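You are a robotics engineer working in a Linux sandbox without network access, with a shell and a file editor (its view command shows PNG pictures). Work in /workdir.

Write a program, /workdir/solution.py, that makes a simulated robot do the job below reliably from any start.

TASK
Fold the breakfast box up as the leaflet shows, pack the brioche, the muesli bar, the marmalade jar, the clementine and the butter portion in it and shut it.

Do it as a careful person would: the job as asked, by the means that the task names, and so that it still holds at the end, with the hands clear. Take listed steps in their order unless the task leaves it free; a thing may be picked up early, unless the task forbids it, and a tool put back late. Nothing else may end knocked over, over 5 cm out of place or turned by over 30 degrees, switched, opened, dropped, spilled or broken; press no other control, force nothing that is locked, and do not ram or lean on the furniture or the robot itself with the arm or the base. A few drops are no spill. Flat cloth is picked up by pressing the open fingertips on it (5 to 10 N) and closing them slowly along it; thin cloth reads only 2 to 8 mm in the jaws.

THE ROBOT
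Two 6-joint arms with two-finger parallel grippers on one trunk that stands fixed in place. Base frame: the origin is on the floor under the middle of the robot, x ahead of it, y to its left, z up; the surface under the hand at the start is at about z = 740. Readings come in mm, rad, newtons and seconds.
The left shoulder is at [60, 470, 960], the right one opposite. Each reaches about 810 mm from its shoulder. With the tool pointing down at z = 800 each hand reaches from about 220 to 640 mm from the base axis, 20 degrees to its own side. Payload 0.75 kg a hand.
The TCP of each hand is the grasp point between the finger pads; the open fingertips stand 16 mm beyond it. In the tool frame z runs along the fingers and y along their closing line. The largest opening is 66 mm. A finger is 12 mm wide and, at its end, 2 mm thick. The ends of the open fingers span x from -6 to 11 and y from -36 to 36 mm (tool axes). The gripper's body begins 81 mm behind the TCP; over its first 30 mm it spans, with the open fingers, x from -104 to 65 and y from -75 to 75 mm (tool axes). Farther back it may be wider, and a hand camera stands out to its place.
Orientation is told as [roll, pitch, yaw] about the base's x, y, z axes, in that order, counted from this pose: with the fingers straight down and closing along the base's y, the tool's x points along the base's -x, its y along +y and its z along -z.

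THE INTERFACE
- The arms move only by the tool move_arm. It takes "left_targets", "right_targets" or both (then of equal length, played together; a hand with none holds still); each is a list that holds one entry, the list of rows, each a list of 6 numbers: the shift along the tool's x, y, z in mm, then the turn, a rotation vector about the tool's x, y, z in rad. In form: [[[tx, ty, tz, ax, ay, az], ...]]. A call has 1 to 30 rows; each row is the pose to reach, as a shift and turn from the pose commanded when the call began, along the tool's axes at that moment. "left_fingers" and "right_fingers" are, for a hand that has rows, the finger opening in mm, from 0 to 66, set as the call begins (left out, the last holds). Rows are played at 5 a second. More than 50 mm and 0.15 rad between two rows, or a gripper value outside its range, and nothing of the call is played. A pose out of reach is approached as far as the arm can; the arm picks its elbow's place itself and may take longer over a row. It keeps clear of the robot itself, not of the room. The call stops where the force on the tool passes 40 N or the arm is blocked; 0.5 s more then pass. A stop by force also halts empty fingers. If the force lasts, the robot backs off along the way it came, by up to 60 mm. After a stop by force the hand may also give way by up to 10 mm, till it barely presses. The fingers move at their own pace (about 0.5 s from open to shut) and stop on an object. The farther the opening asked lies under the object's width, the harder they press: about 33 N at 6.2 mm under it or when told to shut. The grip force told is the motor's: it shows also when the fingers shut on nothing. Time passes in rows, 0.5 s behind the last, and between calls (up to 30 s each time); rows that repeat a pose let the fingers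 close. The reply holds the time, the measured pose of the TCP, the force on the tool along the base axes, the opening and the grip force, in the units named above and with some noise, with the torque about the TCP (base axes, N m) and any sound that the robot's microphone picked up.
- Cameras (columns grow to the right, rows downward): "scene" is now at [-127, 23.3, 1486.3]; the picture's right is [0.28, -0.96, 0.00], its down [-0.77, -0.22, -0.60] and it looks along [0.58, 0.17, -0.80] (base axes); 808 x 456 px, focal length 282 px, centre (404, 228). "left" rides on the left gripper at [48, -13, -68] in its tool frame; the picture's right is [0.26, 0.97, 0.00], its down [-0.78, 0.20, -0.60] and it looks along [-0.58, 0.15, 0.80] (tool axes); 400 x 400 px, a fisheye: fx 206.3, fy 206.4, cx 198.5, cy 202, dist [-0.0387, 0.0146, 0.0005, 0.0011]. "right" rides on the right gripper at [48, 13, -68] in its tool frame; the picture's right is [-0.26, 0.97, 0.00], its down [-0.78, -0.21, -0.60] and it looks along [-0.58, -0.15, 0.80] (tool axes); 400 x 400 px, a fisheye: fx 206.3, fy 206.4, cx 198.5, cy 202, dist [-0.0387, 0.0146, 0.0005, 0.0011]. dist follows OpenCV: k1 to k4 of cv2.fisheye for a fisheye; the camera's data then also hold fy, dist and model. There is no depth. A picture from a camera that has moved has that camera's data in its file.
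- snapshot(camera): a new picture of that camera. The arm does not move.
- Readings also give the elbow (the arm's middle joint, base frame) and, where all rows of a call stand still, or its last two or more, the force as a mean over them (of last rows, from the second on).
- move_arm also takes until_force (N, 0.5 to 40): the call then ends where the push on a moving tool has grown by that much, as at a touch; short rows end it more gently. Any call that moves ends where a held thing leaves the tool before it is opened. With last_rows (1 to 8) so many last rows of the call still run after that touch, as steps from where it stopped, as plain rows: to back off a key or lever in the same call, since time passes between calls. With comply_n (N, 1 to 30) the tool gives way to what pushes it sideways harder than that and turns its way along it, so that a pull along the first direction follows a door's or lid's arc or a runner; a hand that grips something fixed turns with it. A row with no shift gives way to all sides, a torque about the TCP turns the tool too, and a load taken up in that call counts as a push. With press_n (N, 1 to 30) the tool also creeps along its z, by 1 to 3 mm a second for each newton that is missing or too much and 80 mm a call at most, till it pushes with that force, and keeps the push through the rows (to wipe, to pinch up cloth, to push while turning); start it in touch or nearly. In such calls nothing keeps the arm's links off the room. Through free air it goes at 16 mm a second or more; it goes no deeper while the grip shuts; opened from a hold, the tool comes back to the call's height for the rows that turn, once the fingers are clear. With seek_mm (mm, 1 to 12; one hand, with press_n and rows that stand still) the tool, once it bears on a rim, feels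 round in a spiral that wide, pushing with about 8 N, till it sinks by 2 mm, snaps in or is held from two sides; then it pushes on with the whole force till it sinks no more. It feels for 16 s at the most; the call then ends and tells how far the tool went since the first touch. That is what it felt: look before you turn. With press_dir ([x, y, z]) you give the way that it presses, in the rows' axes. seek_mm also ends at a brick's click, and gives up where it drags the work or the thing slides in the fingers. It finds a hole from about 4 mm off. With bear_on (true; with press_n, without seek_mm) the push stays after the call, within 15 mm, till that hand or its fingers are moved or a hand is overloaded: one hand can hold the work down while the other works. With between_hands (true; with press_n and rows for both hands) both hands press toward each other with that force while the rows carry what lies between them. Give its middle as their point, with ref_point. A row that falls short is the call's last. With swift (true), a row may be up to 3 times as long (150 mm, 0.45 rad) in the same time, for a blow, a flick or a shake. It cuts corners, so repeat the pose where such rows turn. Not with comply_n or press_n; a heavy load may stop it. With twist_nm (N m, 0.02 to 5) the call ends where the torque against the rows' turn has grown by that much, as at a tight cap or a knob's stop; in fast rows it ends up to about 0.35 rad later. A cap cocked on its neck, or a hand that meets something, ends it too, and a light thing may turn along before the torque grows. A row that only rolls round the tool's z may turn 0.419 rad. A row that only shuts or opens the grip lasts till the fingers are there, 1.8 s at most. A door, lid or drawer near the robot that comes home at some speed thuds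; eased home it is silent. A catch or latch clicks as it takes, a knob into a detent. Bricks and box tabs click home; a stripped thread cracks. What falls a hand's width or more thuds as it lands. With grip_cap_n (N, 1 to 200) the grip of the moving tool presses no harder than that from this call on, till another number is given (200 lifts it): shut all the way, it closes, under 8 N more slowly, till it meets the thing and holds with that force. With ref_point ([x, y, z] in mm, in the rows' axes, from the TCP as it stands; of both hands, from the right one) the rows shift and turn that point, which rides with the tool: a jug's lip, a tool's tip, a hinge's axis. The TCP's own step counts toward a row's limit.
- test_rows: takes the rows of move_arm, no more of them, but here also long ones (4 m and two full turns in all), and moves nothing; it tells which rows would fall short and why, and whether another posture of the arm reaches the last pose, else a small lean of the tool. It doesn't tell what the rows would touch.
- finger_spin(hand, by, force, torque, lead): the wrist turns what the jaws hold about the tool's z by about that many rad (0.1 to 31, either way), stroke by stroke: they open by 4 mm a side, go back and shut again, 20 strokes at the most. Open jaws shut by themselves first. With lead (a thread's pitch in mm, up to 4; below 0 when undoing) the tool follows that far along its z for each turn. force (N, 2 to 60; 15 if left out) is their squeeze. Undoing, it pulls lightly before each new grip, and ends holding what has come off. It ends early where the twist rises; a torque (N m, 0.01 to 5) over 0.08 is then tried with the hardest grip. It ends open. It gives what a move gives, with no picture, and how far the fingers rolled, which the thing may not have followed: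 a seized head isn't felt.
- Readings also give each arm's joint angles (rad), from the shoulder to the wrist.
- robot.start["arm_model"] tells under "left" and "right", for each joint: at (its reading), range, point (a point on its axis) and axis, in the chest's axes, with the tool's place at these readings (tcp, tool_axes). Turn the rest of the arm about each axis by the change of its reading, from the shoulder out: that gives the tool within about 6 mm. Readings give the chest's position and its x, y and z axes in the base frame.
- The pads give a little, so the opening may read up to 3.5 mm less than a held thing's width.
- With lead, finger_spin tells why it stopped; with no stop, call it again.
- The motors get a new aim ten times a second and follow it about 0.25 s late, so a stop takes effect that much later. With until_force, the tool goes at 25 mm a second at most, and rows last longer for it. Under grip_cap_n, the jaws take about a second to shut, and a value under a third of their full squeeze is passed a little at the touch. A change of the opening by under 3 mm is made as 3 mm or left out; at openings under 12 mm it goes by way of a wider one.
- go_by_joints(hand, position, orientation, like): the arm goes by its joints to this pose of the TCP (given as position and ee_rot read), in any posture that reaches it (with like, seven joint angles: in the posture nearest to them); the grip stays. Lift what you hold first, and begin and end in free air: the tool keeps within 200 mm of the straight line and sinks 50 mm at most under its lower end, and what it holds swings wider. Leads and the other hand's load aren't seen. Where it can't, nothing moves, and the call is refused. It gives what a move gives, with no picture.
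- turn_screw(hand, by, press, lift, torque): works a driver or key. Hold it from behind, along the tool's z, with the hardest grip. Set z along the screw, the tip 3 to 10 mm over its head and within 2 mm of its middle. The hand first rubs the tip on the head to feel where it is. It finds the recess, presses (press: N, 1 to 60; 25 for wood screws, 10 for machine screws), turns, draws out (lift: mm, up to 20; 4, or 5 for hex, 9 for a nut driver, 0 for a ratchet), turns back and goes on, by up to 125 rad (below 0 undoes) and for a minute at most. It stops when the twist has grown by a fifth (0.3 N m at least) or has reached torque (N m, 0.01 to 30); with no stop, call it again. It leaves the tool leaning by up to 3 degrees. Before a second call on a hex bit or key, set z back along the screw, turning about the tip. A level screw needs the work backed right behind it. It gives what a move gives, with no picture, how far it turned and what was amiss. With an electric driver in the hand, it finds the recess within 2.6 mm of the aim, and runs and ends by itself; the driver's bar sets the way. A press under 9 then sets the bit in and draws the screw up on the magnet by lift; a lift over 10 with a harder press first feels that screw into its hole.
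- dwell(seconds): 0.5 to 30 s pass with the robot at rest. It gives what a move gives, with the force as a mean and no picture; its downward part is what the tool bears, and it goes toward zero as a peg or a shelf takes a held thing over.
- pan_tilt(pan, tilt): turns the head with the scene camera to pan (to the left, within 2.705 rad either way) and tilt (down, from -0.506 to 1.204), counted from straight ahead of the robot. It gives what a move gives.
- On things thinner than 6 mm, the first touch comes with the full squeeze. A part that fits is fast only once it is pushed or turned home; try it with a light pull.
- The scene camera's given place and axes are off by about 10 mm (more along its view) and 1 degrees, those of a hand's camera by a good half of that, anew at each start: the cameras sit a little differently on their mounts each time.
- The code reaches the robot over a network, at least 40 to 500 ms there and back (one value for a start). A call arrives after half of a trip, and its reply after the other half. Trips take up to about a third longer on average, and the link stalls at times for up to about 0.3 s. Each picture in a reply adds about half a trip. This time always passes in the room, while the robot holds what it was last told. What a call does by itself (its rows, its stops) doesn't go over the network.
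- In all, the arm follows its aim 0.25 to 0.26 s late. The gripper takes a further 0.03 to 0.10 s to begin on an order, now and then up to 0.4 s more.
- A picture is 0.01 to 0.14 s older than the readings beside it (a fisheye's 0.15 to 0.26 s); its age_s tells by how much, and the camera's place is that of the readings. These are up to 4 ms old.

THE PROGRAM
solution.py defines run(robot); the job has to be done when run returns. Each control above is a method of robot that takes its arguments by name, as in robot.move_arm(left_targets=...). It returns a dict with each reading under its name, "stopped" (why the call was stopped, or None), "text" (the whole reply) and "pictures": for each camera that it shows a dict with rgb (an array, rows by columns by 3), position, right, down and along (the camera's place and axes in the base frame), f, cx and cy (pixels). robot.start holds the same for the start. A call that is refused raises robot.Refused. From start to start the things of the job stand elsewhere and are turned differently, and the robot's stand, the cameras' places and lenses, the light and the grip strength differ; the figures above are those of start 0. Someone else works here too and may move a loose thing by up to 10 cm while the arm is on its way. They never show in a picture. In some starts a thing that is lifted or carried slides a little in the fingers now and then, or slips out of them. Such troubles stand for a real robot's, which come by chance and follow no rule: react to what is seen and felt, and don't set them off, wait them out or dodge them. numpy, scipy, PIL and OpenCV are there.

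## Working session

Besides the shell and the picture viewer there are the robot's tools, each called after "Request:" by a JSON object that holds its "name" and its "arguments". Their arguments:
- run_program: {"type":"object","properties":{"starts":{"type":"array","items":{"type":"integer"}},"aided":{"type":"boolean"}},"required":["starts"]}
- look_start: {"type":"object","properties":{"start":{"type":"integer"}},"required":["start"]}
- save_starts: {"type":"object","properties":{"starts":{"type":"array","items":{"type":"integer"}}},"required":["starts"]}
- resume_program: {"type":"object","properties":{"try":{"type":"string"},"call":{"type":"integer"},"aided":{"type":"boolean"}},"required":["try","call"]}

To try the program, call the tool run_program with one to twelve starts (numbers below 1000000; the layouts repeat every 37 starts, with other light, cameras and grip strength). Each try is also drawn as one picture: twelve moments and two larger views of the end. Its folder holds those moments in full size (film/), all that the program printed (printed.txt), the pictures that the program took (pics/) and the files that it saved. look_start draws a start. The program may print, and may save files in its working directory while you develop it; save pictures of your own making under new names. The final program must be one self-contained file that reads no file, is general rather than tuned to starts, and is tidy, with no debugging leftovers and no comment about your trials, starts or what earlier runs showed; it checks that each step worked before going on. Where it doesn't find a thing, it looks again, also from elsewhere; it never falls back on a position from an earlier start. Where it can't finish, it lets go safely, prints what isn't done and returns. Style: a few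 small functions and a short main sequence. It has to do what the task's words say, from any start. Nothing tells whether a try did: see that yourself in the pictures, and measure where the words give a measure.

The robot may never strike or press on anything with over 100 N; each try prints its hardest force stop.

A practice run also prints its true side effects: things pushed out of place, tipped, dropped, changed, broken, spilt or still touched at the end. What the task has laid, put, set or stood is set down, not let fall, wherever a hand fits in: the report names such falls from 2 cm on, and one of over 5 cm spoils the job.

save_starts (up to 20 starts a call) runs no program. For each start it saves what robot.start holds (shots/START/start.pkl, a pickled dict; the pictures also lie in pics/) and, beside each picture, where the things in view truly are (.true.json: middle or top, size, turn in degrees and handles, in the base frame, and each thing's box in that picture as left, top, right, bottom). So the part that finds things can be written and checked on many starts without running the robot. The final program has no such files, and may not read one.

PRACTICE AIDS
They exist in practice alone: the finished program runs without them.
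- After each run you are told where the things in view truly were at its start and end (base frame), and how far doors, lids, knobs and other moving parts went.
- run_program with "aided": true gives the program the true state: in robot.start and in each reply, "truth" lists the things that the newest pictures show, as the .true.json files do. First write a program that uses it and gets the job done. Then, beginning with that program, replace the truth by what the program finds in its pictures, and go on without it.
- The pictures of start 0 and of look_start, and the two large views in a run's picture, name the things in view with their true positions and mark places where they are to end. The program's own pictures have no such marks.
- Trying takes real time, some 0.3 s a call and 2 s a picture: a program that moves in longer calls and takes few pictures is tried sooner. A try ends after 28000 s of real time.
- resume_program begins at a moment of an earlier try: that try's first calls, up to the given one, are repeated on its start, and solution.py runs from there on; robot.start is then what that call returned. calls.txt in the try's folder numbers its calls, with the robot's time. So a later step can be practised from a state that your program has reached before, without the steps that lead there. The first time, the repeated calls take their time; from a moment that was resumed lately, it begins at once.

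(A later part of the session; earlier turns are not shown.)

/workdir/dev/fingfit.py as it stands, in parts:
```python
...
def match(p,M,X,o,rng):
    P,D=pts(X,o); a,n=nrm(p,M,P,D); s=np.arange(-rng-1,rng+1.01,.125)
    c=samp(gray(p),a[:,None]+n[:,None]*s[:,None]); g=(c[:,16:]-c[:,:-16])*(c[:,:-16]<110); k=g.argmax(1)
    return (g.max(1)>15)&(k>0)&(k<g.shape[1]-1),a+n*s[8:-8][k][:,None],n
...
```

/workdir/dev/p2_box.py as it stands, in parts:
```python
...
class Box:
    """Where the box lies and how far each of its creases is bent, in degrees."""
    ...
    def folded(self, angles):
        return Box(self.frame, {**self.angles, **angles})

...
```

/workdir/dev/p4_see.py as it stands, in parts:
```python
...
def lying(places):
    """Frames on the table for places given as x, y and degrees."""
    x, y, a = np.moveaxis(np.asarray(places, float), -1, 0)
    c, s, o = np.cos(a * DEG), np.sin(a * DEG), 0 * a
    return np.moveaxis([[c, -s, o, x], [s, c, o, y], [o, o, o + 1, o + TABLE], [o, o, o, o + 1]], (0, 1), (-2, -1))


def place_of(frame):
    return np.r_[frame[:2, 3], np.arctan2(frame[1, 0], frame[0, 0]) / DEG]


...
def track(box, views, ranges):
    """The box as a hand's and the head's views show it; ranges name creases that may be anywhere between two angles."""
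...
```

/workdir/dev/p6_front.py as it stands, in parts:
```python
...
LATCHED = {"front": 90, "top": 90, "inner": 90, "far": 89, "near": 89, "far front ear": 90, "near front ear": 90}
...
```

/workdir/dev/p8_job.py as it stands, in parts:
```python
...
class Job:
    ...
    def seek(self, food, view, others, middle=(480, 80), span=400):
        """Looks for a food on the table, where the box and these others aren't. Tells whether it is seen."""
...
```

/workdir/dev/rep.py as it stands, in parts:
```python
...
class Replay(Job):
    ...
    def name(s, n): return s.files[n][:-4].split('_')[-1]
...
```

```bash
cd /workdir && cat dev/rep.py && ls runs/128_start102/pics | grep -c png; ls runs/128_start102/pics | grep png | tail -150 | tr '\n' ' '; echo; ls runs/128_start110/pics | grep -c png; cat dev/vv.py
```

```text
import sys, glob, json, pickle, os, re
src = ''.join(open(f'/workdir/dev/{p}.py').read() for p in 'p1_arm p2_box p2b_food p3_room p4_see p5_fold p6_front p7_lid p7b_pack p8_job p9_run'.split())
exec(src); dbg_food = rp = st = fp = lambda *a: None
np.set_printoptions(suppress=True, precision=1, linewidth=200)
class Replay(Job):
    def __init__(s, run):
        s.dir = f'/workdir/runs/{run}/pics/'; start = pickle.load(open('/workdir/shots/84/start.pkl', 'rb'))
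        s.arms = {n: Arm(n, start) for n in ('left', 'right')}
        s.given = {n: inv(a.reading) @ View(start['pictures'][n]).frame for n, a in s.arms.items()}
        s.files = {int(os.path.basename(f).split('_')[0]): f for f in glob.glob(s.dir + '*.png') if '/000_' not in f}; s.ns = sorted(s.files)
        cache = s.dir + '../cal.pkl'
        if not os.path.exists(cache):
            first = [n for n in s.ns if 'left' in s.files[n]][0]
            scene = View(s.pic([n for n in s.ns if n < first][-1])); blank, _ = find_blank(scene); shots = {}
            for name, arm in s.arms.items():
                shots[arm] = [(View(s.pic(n)), s.q(n), 66.) for n in s.ns if name in s.files[n]][:5]
            box = calibrate(scene, blank, shots)
            pickle.dump((box.frame, scene.frame, find_leaflet(scene), find_table(scene), [(a.offsets, a.mount) for a in s.arms.values()]), open(cache, 'wb'))
        F, s.head, lf, tb, cal = pickle.load(open(cache, 'rb')); s.box, s.room = Box(F), Room(lf, tb)
        for a, c in zip(s.arms.values(), cal): a.offsets, a.mount = c
    def name(s, n): return s.files[n][:-4].split('_')[-1]
    def pic(s, n): return dict(json.load(open(s.files[n][:-3] + 'json')), rgb=cv2.imread(s.files[n])[..., ::-1].copy())
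    def q(s, n): return s.arms[s.name(n)].joints(View(s.pic(n)).frame @ inv(s.given[s.name(n)]))
    def tip(s, n): return s.arms[s.name(n)].tip_at(s.q(n))
    def v(s, n):
        if s.name(n) == 'scene': return View(s.pic(n), s.head)
        a = s.arms[s.name(n)]; return View(s.pic(n), a.forward(s.q(n) + a.offsets) @ a.mount)
def overlay(view, boxes, k=2):
    im = cv2.resize(np.asarray(view.lens['rgb']), None, fx=k, fy=k, interpolation=cv2.INTER_CUBIC)
    for b, c in zip(boxes, ((0, 255, 0), (255, 0, 0), (0, 80, 255))):
        P = (view.project(contours(b, view)[2]) + .5) * k - .5
        for p in P: cv2.circle(im, tuple(np.clip(p, -9, 5000).round().astype(int).tolist()), 1, c, -1)
    if 'dist' not in view.lens:
        x, y = np.clip(P.mean(0).astype(int) - 250, 0, np.array(im.shape[1::-1]) - 500); im = im[y:y + 500, x:x + 500]
    return cv2.resize(im, (500, 500), interpolation=cv2.INTER_AREA)
def show(*ims): cv2.imwrite('/tmp/o.png', np.hstack(ims)[..., ::-1])
exec(open(sys.argv[1]).read()) if len(sys.argv) > 1 else exec(sys.stdin.read())
326
477_scene.png 481_left.png 482_scene.png 488_right.png 489_scene.png 499_scene.png 503_left.png 504_scene.png 510_right.png 511_scene.png 520_scene.png 524_right.png 525_scene.png 531_right.png 532_scene.png 534_scene.png 535_scene.png 538_right.png 545_right.png 546_scene.png 550_scene.png 551_scene.png 552_scene.png 556_left.png 562_scene.png 563_scene.png 566_left.png 575_scene.png 576_scene.png 579_right.png 586_right.png 587_scene.png 591_scene.png 592_scene.png 593_scene.png 596_left.png 605_scene.png 606_scene.png 610_right.png 617_right.png 618_scene.png 622_scene.png 623_scene.png 624_scene.png 627_left.png 636_scene.png 637_scene.png 640_left.png 644_left.png 648_left.png 652_left.png 656_left.png 660_right.png 664_right.png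 672_right.png 673_scene.png 677_scene.png 678_scene.png 679_scene.png 683_left.png 687_left.png 691_left.png 695_left.png 699_left.png 703_right.png 707_right.png 711_right.png 716_right.png 720_right.png 724_left.png 733_scene.png 734_scene.png 738_left.png 742_left.png 746_left.png 750_left.png 754_left.png 758_right.png 762_right.png 766_right.png 770_right.png 775_right.png 779_right.png 786_right.png 787_scene.png 791_scene.png 792_scene.png 793_scene.png 797_left.png 801_left.png 805_left.png 809_left.png 813_left.png 817_right.png 821_right.png 825_right.png 829_right.png 833_right.png 840_scene.png 841_scene.png 846_left.png 849_left.png 852_left.png 855_left.png 857_scene.png 861_left.png 864_left.png 867_left.png 870_left.png 872_scene.png 876_left.png 879_left.png 882_left.png 885_left.png 887_scene.png 891_left.png 894_left.png 897_left.png 900_left.png 902_scene.png 906_left.png 909_left.png 912_left.png 915_left.png 917_scene.png 921_left.png 924_left.png 927_left.png 930_left.png 932_scene.png 936_left.png 939_left.png 942_left.png 945_left.png 947_scene.png 951_left.png 954_left.png 957_left.png 960_left.png 962_scene.png 964_scene.png 965_scene.png 968_left.png 972_left.png 976_left.png 980_left.png 984_left.png 988_right.png 992_right.png 996_right.png 
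301
import cv2, numpy as np, glob, sys
d = sys.argv[1]; ims = []
for n in sys.argv[2:]:
    f = glob.glob(f'/workdir/runs/{d}/pics/{int(n):03d}_*.png')[0]; im = cv2.imread(f)
    if 'scene' in f: im = cv2.resize(im[130:330, 330:530], (400, 400), interpolation=cv2.INTER_CUBIC)
    cv2.putText(im, n, (3, 15), 0, .5, (0, 255, 255)); ims.append(im)
while len(ims) % 3: ims.append(ims[0] * 0)
cv2.imwrite('/tmp/o.png', np.vstack([np.hstack(ims[i:i + 3]) for i in range(0, len(ims), 3)]))
```

View /workdir/runs/128_start102/film.png

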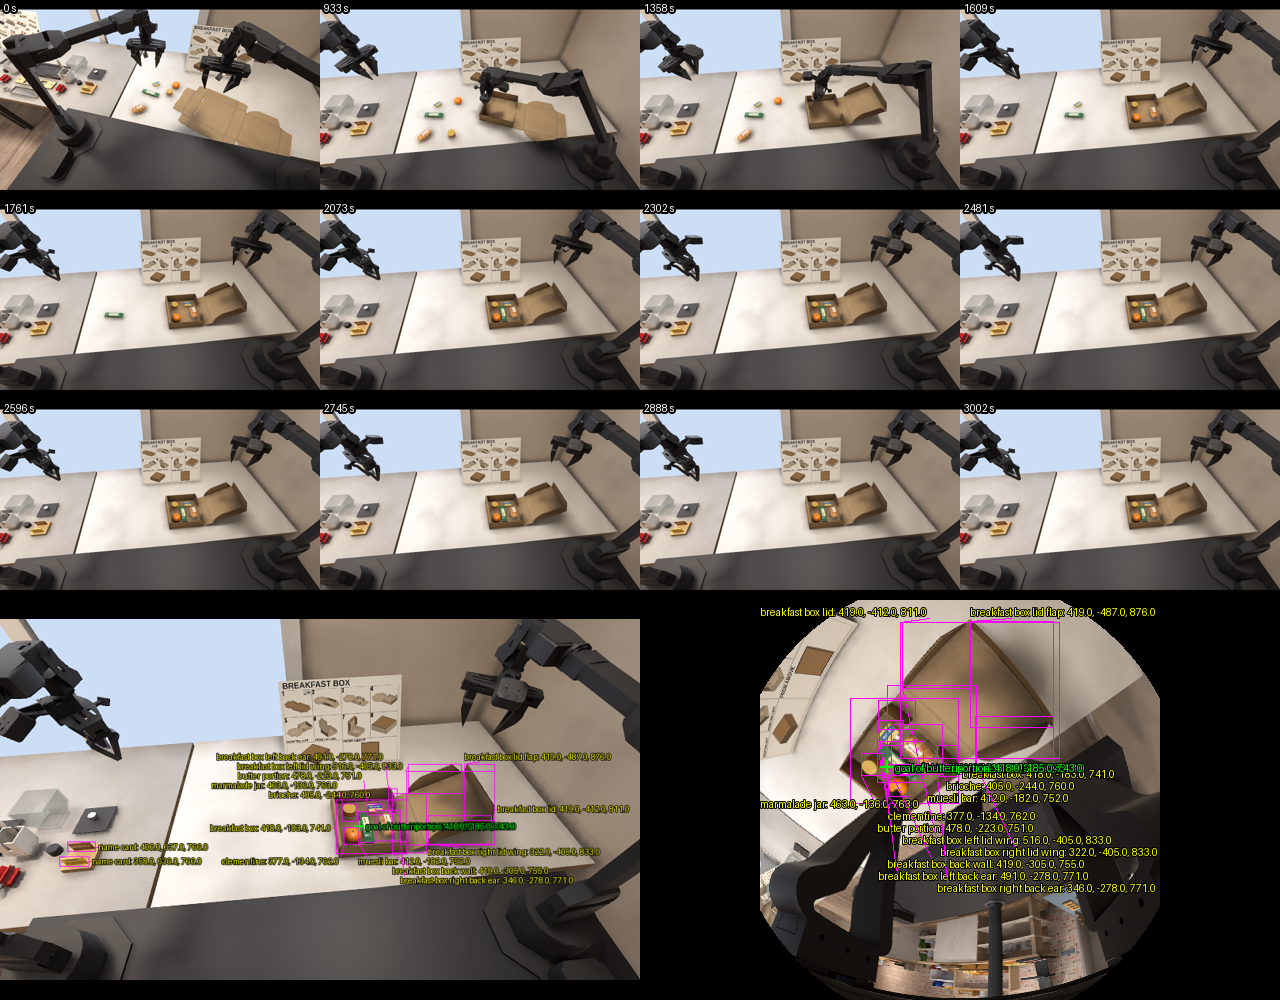

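```bash
cd /workdir && python dev/vv.py 128_start102 535 538 545 550 552 556 623 627 636 672 677 724; ls runs/128_start110/pics | grep png | tail -170 | head -110 | tr '\n' ' '
```

```text
323_scene.png 326_right.png 327_scene.png 333_right.png 334_scene.png 341_right.png 342_scene.png 352_right.png 353_scene.png 364_right.png 365_scene.png 376_right.png 377_scene.png 387_scene.png 391_left.png 399_scene.png 402_right.png 403_scene.png 409_right.png 410_scene.png 414_right.png 415_scene.png 437_right.png 438_scene.png 453_right.png 454_scene.png 465_right.png 466_scene.png 476_right.png 477_scene.png 478_scene.png 482_right.png 483_scene.png 489_right.png 490_scene.png 494_right.png 495_scene.png 503_right.png 504_scene.png 505_scene.png 509_right.png 510_scene.png 516_right.png 517_scene.png 522_left.png 523_scene.png 529_right.png 530_scene.png 540_scene.png 544_right.png 545_scene.png 551_right.png 552_scene.png 556_left.png 557_scene.png 564_right.png 565_scene.png 575_scene.png 579_left.png 580_scene.png 587_right.png 588_scene.png 597_scene.png 601_right.png 602_scene.png 608_right.png 609_scene.png 611_scene.png 612_scene.png 615_left.png 619_left.png 623_left.png 627_left.png 631_left.png 635_right.png 639_right.png 647_right.png 648_scene.png 652_scene.png 653_scene.png 654_scene.png 658_left.png 662_left.png 666_left.png 670_left.png 674_left.png 678_right.png 682_right.png 690_right.png 691_scene.png 695_scene.png 696_scene.png 697_scene.png 701_left.png 705_left.png 709_left.png 713_left.png 717_left.png 722_left.png 733_scene.png 734_scene.png 738_left.png 742_left.png 746_left.png 750_left.png 754_left.png 758_right.png 762_right.png 770_right.png 771_scene.png 
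```

View /tmp/o.png

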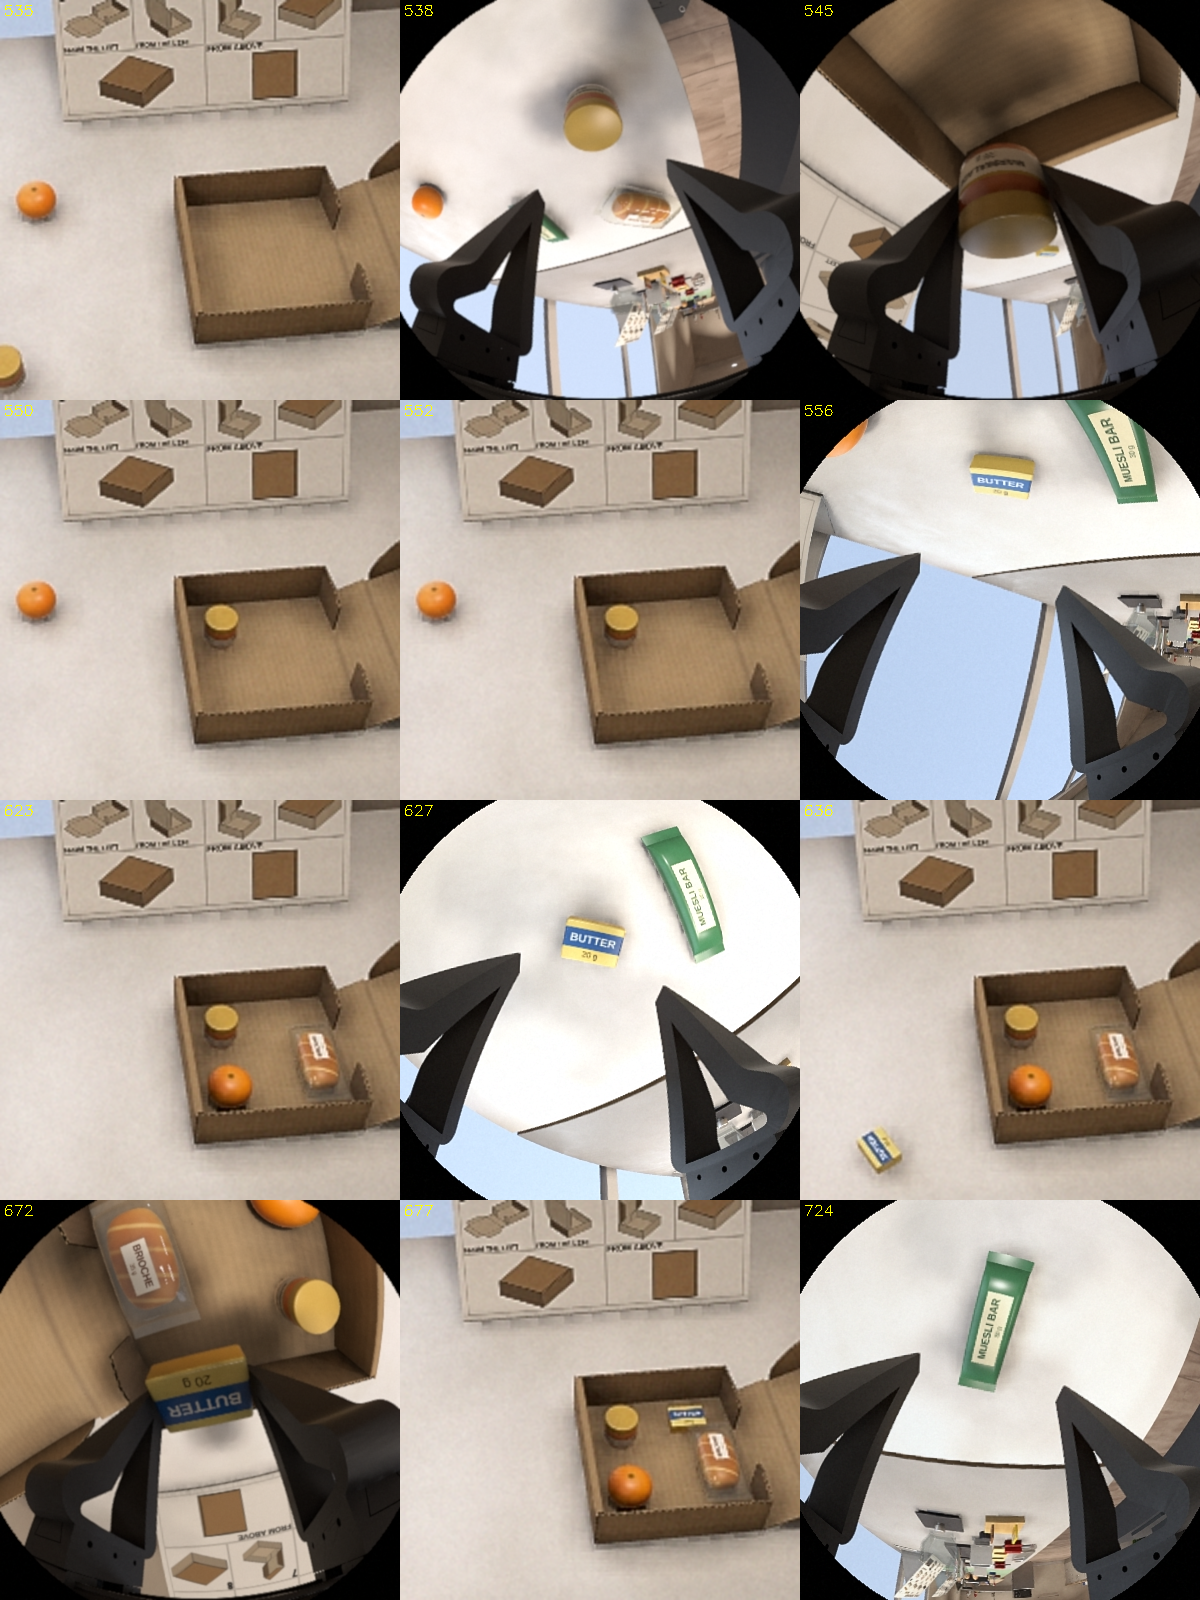

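```bash
cd /workdir && ls runs/128_start110/pics | grep png | tail -62 | tr '\n' ' '; ls runs/128_start110/pics | grep png | grep -E '^1[0-9]{3}_' | tr '\n' ' '; python dev/rep.py <<'E'
SHAPE = dict(LATCHED, back=29, **{"far back ear":86,"near back ear":86,"far wing":89,"near wing":89,"flap":79})
for run, place, ns in (('128_start102', (418,-183,0), (535,550,552,563,576,593,624,637,679,793)), ('128_start110', (438,-162,7), (612,652,654,695,697,734))):
    r = Replay(run)
    r.box = Box(lying(place)).folded(SHAPE)
    for n in ns:
        v = r.v(n); r.box = track(r.box, [v], {})
        found = []; s = ''
        _ff = find_food
        for f in r.room.food:
            res = []
            def ff(*a):
                o = _ff(*a); res.append(o); return o
            globals()['find_food'] = ff
            if r.seek(f, v, found): found.append(f)
            globals()['find_food'] = _ff
            s += f' {f.name[:4]} {res[0][0][:2,3].round()} {res[0][1]:.2f} |'
        print(run, n, place_of(r.box.frame), s)
E
```

```text
770_right.png 771_scene.png 775_scene.png 776_scene.png 777_scene.png 781_left.png 785_left.png 789_left.png 793_left.png 797_left.png 801_right.png 806_left.png 816_scene.png 817_scene.png 820_left.png 824_left.png 828_left.png 832_left.png 836_left.png 840_right.png 844_right.png 851_right.png 852_scene.png 856_scene.png 857_scene.png 858_scene.png 862_left.png 866_left.png 870_left.png 874_left.png 878_left.png 882_right.png 885_right.png 888_right.png 891_right.png 893_scene.png 894_scene.png 898_left.png 902_left.png 906_left.png 910_left.png 914_left.png 918_right.png 922_right.png 928_scene.png 929_scene.png 933_left.png 937_left.png 941_left.png 945_left.png 949_left.png 953_right.png 957_right.png 963_scene.png 964_scene.png 968_left.png 972_left.png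 976_left.png 980_left.png 984_left.png 988_right.png 992_right.png 1001_scene.png 1002_scene.png 1006_left.png 1011_right.png 1018_right.png 1019_scene.png 1023_scene.png 1024_scene.png 1025_scene.png 1028_left.png 1032_left.png 1036_left.png 1040_left.png 1044_left.png 1048_right.png 1052_right.png 1056_right.png 1060_right.png 1064_right.png 1070_scene.png 1071_scene.png 1073_scene.png 1074_scene.png 1078_left.png 1082_left.png 1086_left.png 1090_left.png 1094_left.png 1098_right.png 1102_right.png 1106_right.png 1110_right.png 1114_right.png 1120_scene.png 1121_scene.png 1123_scene.png 1124_scene.png 1128_left.png 1132_left.png 1136_left.png 1140_left.png 1144_left.png 1148_right.png 1152_right.png 1156_right.png 1160_right.png 1164_right.png 1170_scene.png 128_start102 535 [ 423.1 -183.8   -0.1]  mues [446. 234.] 0.49 | butt [532. 221.] 0.66 | clem [542.  89.] 0.85 | marm [298. 121.] 0.95 | brio [308. 267.] 0.66 |
128_start102 550 [ 423.2 -183.7   -0.1]  mues [446. 235.] 0.50 | butt [532. 221.] 0.66 | clem [542.  90.] 0.86 | marm [498. 206.] 0.39 | brio [309. 267.] 0.67 |
128_start102 552 [ 423.2 -183.6   -0.1]  mues [446. 235.] 0.50 | butt [532. 221.] 0.67 | clem [542.  90.] 0.86 | marm [497. 206.] 0.39 | brio [309. 267.] 0.66 |
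128_start102 563 [ 423.1 -183.6   -0.1]  mues [446. 235.] 0.48 | butt [532. 221.] 0.65 | clem [541.  90.] 0.85 | marm [497. 206.] 0.40 | brio [308. 267.] 0.66 |
128_start102 576 [ 423.2 -183.6   -0.1]  mues [446. 236.] 0.48 | butt [532. 221.] 0.67 | clem [301.  63.] 0.79 | marm [497. 206.] 0.40 | brio [308. 267.] 0.67 |
128_start102 593 [ 423.1 -183.6   -0. ]  mues [446. 235.] 0.49 | butt [532. 221.] 0.67 | clem [300. 274.] 0.22 | marm [497. 206.] 0.40 | brio [309. 267.] 0.67 |
128_start102 624 [ 423.2 -183.6   -0. ]  mues [446. 235.] 0.49 | butt [532. 221.] 0.65 | clem [510. 206.] 0.03 | marm [497. 206.] 0.41 | brio [326. -99.] 0.28 |
128_start102 637 [ 423.2 -183.6   -0. ]  mues [446. 235.] 0.48 | butt [321.  44.] 0.73 | clem [ 553. -102.] 0.01 | marm [331. 396.] 0.03 | brio [326. -99.] 0.27 |
128_start102 679 [ 423.2 -183.9   -0.1]  mues [446. 235.] 0.48 | butt [428. 288.] 0.00 | clem [ 549. -281.] 0.03 | marm [331. 396.] 0.03 | brio [ 556. -281.] 0.27 |
128_start102 793 [ 423.  -184.4   -0. ]  mues [ 547. -320.] 0.00 | butt [  58. -342.] 0.00 | clem [ 548. -281.] 0.03 | marm [234. 389.] 0.02 | brio [ 557. -282.] 0.28 |
128_start110 612 [ 438.5 -161.6    6.7]  mues [324.  19.] 0.32 | butt [ 675. -172.] 0.07 | clem [298.  80.] 0.79 | marm [545.  87.] 0.83 | brio [335. 142.] 0.63 |
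128_start110 652 [ 438.4 -161.4    6.7]  mues [ 661. -198.] 0.00 | butt [ 675. -172.] 0.07 | clem [298.  81.] 0.79 | marm [545.  87.] 0.83 | brio [335. 142.] 0.63 |
128_start110 654 [ 438.5 -161.3    6.7]  mues [ 681. -158.] 0.00 | butt [ 675. -172.] 0.08 | clem [298.  81.] 0.80 | marm [545.  87.] 0.83 | brio [335. 142.] 0.63 |
128_start110 695 [ 438.4 -161.3    6.8]  mues [ 681. -158.] 0.00 | butt [ 675. -172.] 0.07 | clem [555.  90.] 0.28 | marm [545.  87.] 0.83 | brio [335. 142.] 0.63 |
128_start110 697 [ 438.4 -161.2    6.8]  mues [ 681. -158.] 0.00 | butt [ 675. -172.] 0.07 | clem [556.  86.] 0.28 | marm [ 642. -165.] 0.44 | brio [332. 142.] 0.63 |
128_start110 734 [ 438.4 -161.3    6.8]  mues [ 681. -158.] 0.00 | butt [ 675. -172.] 0.06 | clem [555.  90.] 0.28 | marm [545.  87.] 0.83 | brio [317.  58.] 0.68 |
```

```bash
cd /workdir && grep -n "left_in_tray\|lies_outside\|dbg_food" dev/p*.py; cat > /tmp/st.py <<'E'
run = os.environ['RUN']
SHAPE = dict(LATCHED, back=29, **{"far back ear":86,"near back ear":86,"far wing":89,"near wing":89,"flap":79})
r = Replay(run)
_ff = find_food; res = []
def find_food(*a):
    o = _ff(*a); res.append(o); return o
def line(n, v, **kw):
    found = []; s = ''
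    for f in r.room.food:
        if r.seek(f, v, found, **kw): found.append(f)
        s += f' {f.name[:4]} {res[-1][1]:.2f}'
    return s
first = [n for n in r.ns if 'scene' in r.files[n]][0]
a = line(first, r.v(first))
# the last triple of scene pictures is the end of packing
sc = [n for n in r.ns if all(m in r.files and 'scene' in r.files[m] for m in (n, n-1, n-2))]
n = sc[-1]; v = r.v(n)
r.box = Box(lying((425,-150,4))).folded(SHAPE); r.box = track(r.box, [v], {}); r.box = track(r.box, [v], {})
print(run, 'start:', a, '| emptied', n, place_of(r.box.frame), line(n, v))
E
for r in runs/128_* runs/127_* runs/123_* runs/122_*; do echo $(basename $r); done | xargs -P 6 -I{} sh -c 'RUN={} OMP_NUM_THREADS=1 python dev/rep.py /tmp/st.py 2>&1 | tail -1'
```

```text
dev/p2b_food.py:22:        self.frame, self.misses, self.fetched, self.left_in_tray, self.packed = None, 0, False, False, False
dev/p7b_pack.py:144:    food.left_in_tray = tray_gap(job.box, arm.tip[:3, 3]) < 15
dev/p7b_pack.py:170:def lies_outside(job, food):
dev/p7b_pack.py:184:            food.packed = food.left_in_tray and food not in plans
dev/p7b_pack.py:194:            food.fetched, food.packed = food.fetched or score > 0, score > 2 and not lies_outside(job, food)
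dev/p8_job.py:42:        frame, clearness = find_food(food, view, vacant, middle, span); dbg_food(self, food, view, frame, clearness)
dev/p8_job.py:43:        seen = clearness > (0.38 if food.left_in_tray else 0.28)
128_start102 start:  mues 0.48 butt 0.63 clem 0.85 marm 0.91 brio 0.66 | emptied 793 [ 423.  -184.4   -0. ]  mues 0.00 butt 0.00 clem 0.03 marm 0.02 brio 0.28
128_start104 start:  mues 0.44 butt 0.56 clem 0.83 marm 0.72 brio 0.62 | emptied 720 [ 422.7 -185.    -0.8]  mues 0.00 butt 0.00 clem 0.01 marm 0.02 brio 0.22
128_start100 start:  mues 0.54 butt 0.73 clem 0.83 marm 0.78 brio 0.60 | emptied 688 [ 392.8 -144.8    6.5]  mues 0.00 butt 0.01 clem 0.02 marm 0.06 brio 0.16
128_start103 start:  mues 0.42 butt 0.71 clem 0.75 marm 0.89 brio 0.64 | emptied 736 [ 439.9 -167.2    5.7]  mues 0.00 butt 0.00 clem 0.00 marm 0.03 brio 0.29
128_start101 start:  mues 0.36 butt 0.58 clem 0.81 marm 0.90 brio 0.62 | emptied 709 [ 436.7 -164.2    6.2]  mues 0.00 butt 0.00 clem 0.02 marm 0.01 brio 0.28
128_start105 start:  mues 0.36 butt 0.71 clem 0.81 marm 0.84 brio 0.66 | emptied 712 [ 406.1 -123.9   14.1]  mues 0.00 butt 0.01 clem 0.00 marm 0.02 brio 0.16
128_start106 start:  mues 0.52 butt 0.69 clem 0.82 marm 0.83 brio 0.59 | emptied 687 [ 424.6 -182.5    0.2]  mues 0.00 butt 0.00 clem 0.03 marm 0.03 brio 0.26
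128_start110 start:  mues 0.23 butt 0.09 clem 0.82 marm 0.83 brio 0.53 | emptied 1025 [ 438.3 -161.2    6.7]  mues 0.00 butt 0.03 clem 0.02 marm 0.01 brio 0.22
128_start107 start:  mues 0.40 butt 0.50 clem 0.85 marm 0.89 brio 0.61 | emptied 686 [ 459.1 -178.9    7. ]  mues 0.00 butt 0.01 clem 0.01 marm 0.01 brio 0.21
128_start109 start:  mues 0.39 butt 0.64 clem 0.87 marm 0.85 brio 0.65 | emptied 693 [ 393.4 -139.9    7. ]  mues 0.00 butt 0.01 clem 0.00 marm 0.04 brio 0.29
128_start108 start:  mues 0.27 butt 0.66 clem 0.75 marm 0.89 brio 0.67 | emptied 722 [ 438.9 -162.9    6.8]  mues 0.00 butt 0.00 clem 0.00 marm 0.01 brio 0.19
128_start111 start:  mues 0.46 butt 0.77 clem 0.84 marm 0.71 brio 0.60 | emptied 751 [ 423.6 -160.1    6.7]  mues 0.00 butt 0.00 clem 0.04 marm 0.05 brio 0.17
127_start56 start:  mues 0.28 butt 0.66 clem 0.85 marm 0.86 brio 0.60 | emptied 684 [ 391.4 -161.     0. ]  mues 0.00 butt 0.00 clem 0.01 marm 0.08 brio 0.22
127_start57 start:  mues 0.49 butt 0.72 clem 0.86 marm 0.88 brio 0.63 | emptied 689 [ 452.9 -182.6    6.4]  mues 0.00 butt 0.01 clem 0.00 marm 0.03 brio 0.34
127_start64 start:  mues 0.36 butt 0.53 clem 0.79 marm 0.87 brio 0.58 | emptied 705 [ 437.8 -163.6    6.5]  mues 0.00 butt 0.00 clem 0.02 marm 0.00 brio 0.09
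127_start83 start:  mues 0.52 butt 0.77 clem 0.79 marm 0.93 brio 0.69 | emptied 702 [ 362.7 -136.7    0.1]  mues 0.00 butt 0.00 clem 0.01 marm 0.02 brio 0.21
IndexError: list index out of range
127_start59 start:  mues 0.51 butt 0.58 clem 0.87 marm 0.86 brio 0.64 | emptied 650 [ 423. -180.   -0.]  mues 0.00 butt 0.01 clem 0.01 marm 0.08 brio 0.27
127_start58 start:  mues 0.46 butt 0.43 clem 0.78 marm 0.83 brio 0.68 | emptied 709 [ 438.2 -162.6    6.9]  mues 0.00 butt 0.00 clem 0.00 marm 0.03 brio 0.21
127_start60 start:  mues 0.41 butt 0.80 clem 0.85 marm 0.92 brio 0.67 | emptied 654 [ 361.9 -131.6   -0.5]  mues 0.00 butt 0.00 clem 0.03 marm 0.02 brio 0.22
127_start86 start:  mues 0.48 butt 0.53 clem 0.82 marm 0.80 brio 0.62 | emptied 688 [ 389.5 -158.7   -1.3]  mues 0.00 butt 0.00 clem 0.00 marm 0.01 brio 0.24
123_start64 start:  mues 0.37 butt 0.55 clem 0.79 marm 0.87 brio 0.58 | emptied 669 [ 462.9 -305.2  -16.6]  mues 0.00 butt 0.00 clem 0.25 marm 0.84 brio 0.21
IndexError: list index out of range
127_start89 start:  mues 0.40 butt 0.67 clem 0.85 marm 0.82 brio 0.60 | emptied 687 [ 393.9 -165.3    0.1]  mues 0.00 butt 0.00 clem 0.01 marm 0.01 brio 0.18
123_start76 start:  mues 0.59 butt 0.77 clem 0.74 marm 0.90 brio 0.69 | emptied 632 [ 394.3 -162.4   -0.5]  mues 0.00 butt 0.00 clem 0.00 marm 0.02 brio 0.27
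123_start68 start:  mues 0.44 butt 0.77 clem 0.87 marm 0.87 brio 0.70 | emptied 724 [ 390.4 -159.2   -0.1]  mues 0.00 butt 0.00 clem 0.03 marm 0.02 brio 0.22
123_start84 start:  mues 0.52 butt 0.69 clem 0.86 marm 0.87 brio 0.61 | emptied 943 [ 348.4 -150.8   -0.9]  mues 0.00 butt 0.01 clem 0.02 marm 0.00 brio 0.20
123_start77 start:  mues 0.50 butt 0.43 clem 0.86 marm 0.85 brio 0.63 | emptied 666 [ 420.5 -181.1   -0.2]  mues 0.00 butt 0.00 clem 0.00 marm 0.01 brio 0.19
123_start81 start:  mues 0.42 butt 0.48 clem 0.83 marm 0.76 brio 0.51 | emptied 646 [ 423.1 -182.7   -0.3]  mues 0.00 butt 0.00 clem 0.03 marm 0.00 brio 0.20
123_start85 start:  mues 0.53 butt 0.72 clem 0.84 marm 0.91 brio 0.61 | emptied 661 [ 425.5 -161.1    6.4]  mues 0.00 butt 0.00 clem 0.02 marm 0.02 brio 0.19
123_start90 start:  mues 0.54 butt 0.56 clem 0.79 marm 0.91 brio 0.65 | emptied 715 [ 391.  -120.8   14. ]  mues 0.00 butt 0.00 clem 0.03 marm 0.02 brio 0.27
123_start86 start:  mues 0.50 butt 0.54 clem 0.80 marm 0.77 brio 0.62 | emptied 855 [ 392.2 -169.7   -1.4]  mues 0.00 butt 0.00 clem 0.00 marm 0.01 brio 0.19
123_start89 start:  mues 0.40 butt 0.67 clem 0.85 marm 0.82 brio 0.60 | emptied 764 [ 392.1 -141.2    6.6]  mues 0.00 butt 0.00 clem 0.03 marm 0.01 brio 0.23
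123_start91 start:  mues 0.43 butt 0.56 clem 0.87 marm 0.87 brio 0.68 | emptied 700 [ 420.4 -182.8   -0.4]  mues 0.00 butt 0.00 clem 0.00 marm 0.02 brio 0.19
122_start37 start:  mues 0.52 butt 0.69 clem 0.81 marm 0.87 brio 0.58 | emptied 702 [ 422.7 -179.    -0.1]  mues 0.00 butt 0.00 clem 0.02 marm 0.01 brio 0.20
122_start38 start:  mues 0.54 butt 0.57 clem 0.88 marm 0.89 brio 0.66 | emptied 640 [ 430.  -167.1    6.1]  mues 0.00 butt 0.00 clem 0.02 marm 0.01 brio 0.25
122_start41 start:  mues 0.54 butt 0.65 clem 0.82 marm 0.87 brio 0.65 | emptied 762 [ 422.1 -180.9   -0. ]  mues 0.00 butt 0.00 clem 0.01 marm 0.00 brio 0.23
122_start43 start:  mues 0.57 butt 0.64 clem 0.83 marm 0.91 brio 0.65 | emptied 759 [ 378.4 -159.2   -0.5]  mues 0.00 butt 0.01 clem 0.01 marm 0.01 brio 0.23
122_start42 start:  mues 0.47 butt 0.68 clem 0.56 marm 0.88 brio 0.63 | emptied 687 [ 424.5 -183.3   -0.6]  mues 0.00 butt 0.00 clem 0.00 marm 0.02 brio 0.22
122_start48 start:  mues 0.51 butt 0.73 clem 0.82 marm 0.88 brio 0.57 | emptied 669 [ 425.  -163.4    5.6]  mues 0.00 butt 0.00 clem 0.02 marm 0.01 brio 0.18
122_start45 start:  mues 0.50 butt 0.63 clem 0.85 marm 0.83 brio 0.57 | emptied 729 [ 439.2 -164.8    6.8]  mues 0.00 butt 0.00 clem 0.04 marm 0.02 brio 0.12
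122_start50 start:  mues 0.53 butt 0.71 clem 0.82 marm 0.89 brio 0.58 | emptied 647 [ 422.1 -183.5   -0.5]  mues 0.00 butt 0.03 clem 0.00 marm 0.00 brio 0.24
122_start51 start:  mues 0.52 butt 0.71 clem 0.87 marm 0.86 brio 0.62 | emptied 716 [ 421.1 -181.3   -0.2]  mues 0.00 butt 0.00 clem 0.00 marm 0.00 brio 0.26
122_start53 start:  mues 0.56 butt 0.69 clem 0.84 marm 0.92 brio 0.63 | emptied 743 [ 392.7 -142.1    6.6]  mues 0.00 butt 0.01 clem 0.04 marm 0.05 brio 0.24
122_start61 start:  mues 0.53 butt 0.61 clem 0.81 marm 0.88 brio 0.66 | emptied 691 [ 438.3 -163.5    6.7]  mues 0.00 butt 0.00 clem 0.02 marm 0.03 brio 0.17
122_start55 start:  mues 0.52 butt 0.71 clem 0.85 marm 0.89 brio 0.65 | emptied 704 [ 348.7 -161.9   -8. ]  mues 0.00 butt 0.01 clem 0.02 marm 0.01 brio 0.20
```

```bash
cd /workdir && grep -n "def dbg_food" -A12 dev/*.py | head -40; grep -h "food\|seek" runs/122_start37/log.txt | head -12
```

```text
dev/aid.py:85:def dbg_food(job, food, view, frame, c):
dev/aid.py-86-    t = [t for t in _truths[-1] + (sum(_truths, []) if NCALL[0] < 40 else []) if t['name'] == food.name]; e = None
dev/aid.py-87-    if t:
dev/aid.py-88-        e = place_of(frame) - place_of(getattr(job, 'gauge', np.eye(4)) @ pose(t[0]['centre'], rz(t[0]['yaw'] * DEG))); e[2] = 0 if food.round else (e[2] + 90) % 180 - 90
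dev/aid.py-89-    if not FLOG or FLOG[-1]['id'] != (id(view), NCALL[0]): FLOG.append(dict(id=(id(view), NCALL[0]), n=NCALL[0], view=pack_view(view), truth=_truths[-1], box=(job.box.frame, dict(job.box.angles)), name=food.name))
dev/aid.py-90-    if not view.distant or c < 0.35 or (t and np.abs(e).max() > 10): print('  food', NCALL[0], food.name[:4], 'S' if view.distant else 'H', '%.2f' % c, place_of(frame).round() if e is None else e)
dev/aid.py-91-def fp(job, tag, arm, food):
dev/aid.py-92-    t = [t for t in job.body.reply.get('truth') or [] if t['name'] == food.name]; o = ''
dev/aid.py-93-    if t: c = apply(job.gauge, t[0]['centre']); o = 'hand%s box%s yaw%.0f tilt%s' % (apply(inv(arm.tip), c).round(), apply(inv(job.box.frame), c).round(), (t[0]['yaw'] - place_of(job.box.frame)[2] + 90) % 180 - 90, t[0]['tilt'])
dev/aid.py-94-    rp(job.body, '%s %s g%.1f' % (tag, o, job.body.reply[arm.name + '_finger_force']), arm)
dev/aid.py-95-def keep(job, shots, scene): job.shots, job.scene = shots, scene
  food 37 brio S 0.58 [ -2.1  -0.2 -10.4]
  food 38 brio S 0.57 [ -5.    0.9 -10.4]
  food 43 brio H 0.49 [-2.6 -0.6 -7.4]
  food 56 mues H 0.49 [-1.9 -2.4 -0.5]
  food 520 marm H 0.99 [-0.5  0.1  0. ]
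  food 533 marm H 0.99 [-0.3  0.1  0. ]
  food 550 clem H 0.81 [-2.1  0.5  0. ]
  food 564 clem H 0.79 [-0.1  3.3  0. ]
  food 581 butt H 0.74 [2.7 0.5 0. ]
  food 594 butt H 0.78 [ 1.6  0.5 -0.3]
  food 610 brio H 0.52 [-2.5  0.6  2.2]
  food 624 brio H 0.59 [-0.7 -1.4 -0.5]
```

```bash
cd /workdir && python - <<'E'
import glob,re,numpy as np,collections
T=collections.defaultdict(list);F=collections.defaultdict(list)
for f in glob.glob('runs/1[0-2][0-9]_*/log.txt'):
    for l in open(f):
        m=re.match(r'\s+food (\d+) (\w+) ([SH]) ([\d.]+) \[(.*)\]',l)
        if m:
            e=np.array(m[5].split(),float)
            (T if np.abs(e[:2]).max()<20 else F)[m[2],m[3]].append((float(m[4]),f.split('/')[1],m[1],e.tolist()))
for k in sorted(T):
    print(k,len(T[k]),'true low',[x[0] for x in sorted(T[k])[:14]],'pct',np.percentile([x[0] for x in T[k]],[5,50]).round(2))
    print('      false high',len(F[k]),[x[0] for x in sorted(F[k])[::-1][:14]])
for k in (('marm','H'),('marm','S'),('brio','H'),('clem','H')):
    print(k,sorted(T[k])[:8]); print('  F',sorted(F[k])[::-1][:5])
E
```

```text
('brio', 'H') 146 true low [0.28, 0.34, 0.35, 0.36, 0.36, 0.36, 0.39, 0.39, 0.39, 0.39, 0.4, 0.4, 0.4, 0.4] pct [0.39 0.55]
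      false high 0 []
('brio', 'S') 8 true low [0.51, 0.54, 0.57, 0.58, 0.66, 0.67, 0.67, 0.68] pct [0.52 0.62]
      false high 41 [0.73, 0.68, 0.67, 0.67, 0.66, 0.66, 0.65, 0.65, 0.65, 0.65, 0.64, 0.64, 0.64, 0.64]
('butt', 'H') 110 true low [0.14, 0.19, 0.46, 0.47, 0.48, 0.57, 0.59, 0.6, 0.61, 0.62, 0.62, 0.62, 0.63, 0.64] pct [0.58 0.72]
      false high 26 [0.0, 0.0, 0.0, 0.0, 0.0, 0.0, 0.0, 0.0, 0.0, 0.0, 0.0, 0.0, 0.0, 0.0]
('butt', 'S') 27 true low [0.05, 0.06, 0.07, 0.07, 0.07, 0.08, 0.08, 0.08, 0.08, 0.09, 0.09, 0.09, 0.1, 0.1] pct [0.06 0.1 ]
      false high 13 [0.06, 0.06, 0.05, 0.05, 0.02, 0.02, 0.01, 0.01, 0.0, 0.0, 0.0, 0.0, 0.0]
('clem', 'H') 101 true low [0.39, 0.39, 0.45, 0.46, 0.47, 0.49, 0.53, 0.58, 0.58, 0.59, 0.59, 0.59, 0.6, 0.6] pct [0.49 0.73]
      false high 0 []
('clem', 'S') 2 true low [0.3, 0.82] pct [0.33 0.56]
      false high 18 [0.24, 0.24, 0.23, 0.22, 0.22, 0.22, 0.22, 0.22, 0.21, 0.05, 0.04, 0.02, 0.02, 0.02]
('marm', 'H') 116 true low [0.0, 0.12, 0.16, 0.2, 0.56, 0.63, 0.64, 0.65, 0.68, 0.69, 0.69, 0.71, 0.73, 0.74] pct [0.64 0.97]
      false high 0 []
('mues', 'H') 156 true low [0.2, 0.22, 0.23, 0.25, 0.26, 0.27, 0.31, 0.34, 0.35, 0.36, 0.37, 0.39, 0.43, 0.44] pct [0.35 0.5 ]
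      false high 30 [0.0, 0.0, 0.0, 0.0, 0.0, 0.0, 0.0, 0.0, 0.0, 0.0, 0.0, 0.0, 0.0, 0.0]
('mues', 'S') 123 true low [0.13, 0.13, 0.13, 0.13, 0.13, 0.13, 0.13, 0.13, 0.13, 0.13, 0.13, 0.13, 0.13, 0.13] pct [0.13 0.28]
      false high 12 [0.0, 0.0, 0.0, 0.0, 0.0, 0.0, 0.0, 0.0, 0.0, 0.0, 0.0, 0.0]
('marm', 'H') [(0.0, '114_start20', '306', [-6.2, 8.7, 0.0]), (0.12, '114_start20', '309', [-2.8, 4.9, 0.0]), (0.16, '114_start20', '312', [-3.3, 5.4, 0.0]), (0.2, '114_start20', '315', [-1.9, 5.8, 0.0]), (0.56, '119_start35', '646', [2.2, 3.2, 0.0]), (0.63, '127_start86', '565', [0.1, -1.1, 0.0]), (0.64, '127_start84', '153', [2.1, 0.7, 0.0]), (0.65, '114_start26', '549', [-1.6, 6.2, 0.0])]
  F []
('marm', 'S') []
  F [(0.31, '127_start64', '541', [-57.6, 255.3, 0.0]), (0.3, '127_start83', '571', [98.0, 339.0, 0.0]), (0.25, '127_start60', '521', [-188.3, 316.1, 0.0]), (0.21, '127_start57', '539', [-166.5, 308.0, 0.0]), (0.19, '127_start59', '533', [-256.1, 140.4, 0.0])]
('brio', 'H') [(0.28, '119_start33', '509', [-9.3, 19.9, -1.0]), (0.34, '104_start0', '483', [-0.3, 5.5, -3.7]), (0.35, '111_start2', '541', [1.9, 2.5, 0.6]), (0.36, '104_start6', '557', [2.8, 0.6, 1.8]), (0.36, '109_start1', '444', [-1.6, -1.6, 1.6]), (0.36, '109_start8', '479', [-0.2, -1.1, -1.3]), (0.39, '102_start7', '466', [2.1, -1.0, -0.2]), (0.39, '109_start5', '508', [3.5, 1.3, 1.2])]
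  F []
('clem', 'H') [(0.39, '102_start7', '392', [0.1, 2.0, 0.0]), (0.39, '103_start7', '392', [-1.8, 0.1, 0.0]), (0.45, '122_start45', '597', [-0.5, -2.5, 0.0]), (0.46, '104_start6', '478', [0.4, 2.3, 0.0]), (0.47, '119_start30', '568', [1.4, -0.6, 0.0]), (0.49, '104_start4', '682', [0.5, -0.6, 0.0]), (0.53, '111_start3', '537', [-0.2, -2.1, 0.0]), (0.58, '109_start5', '524', [1.5, -0.3, 0.0])]
  F []
```

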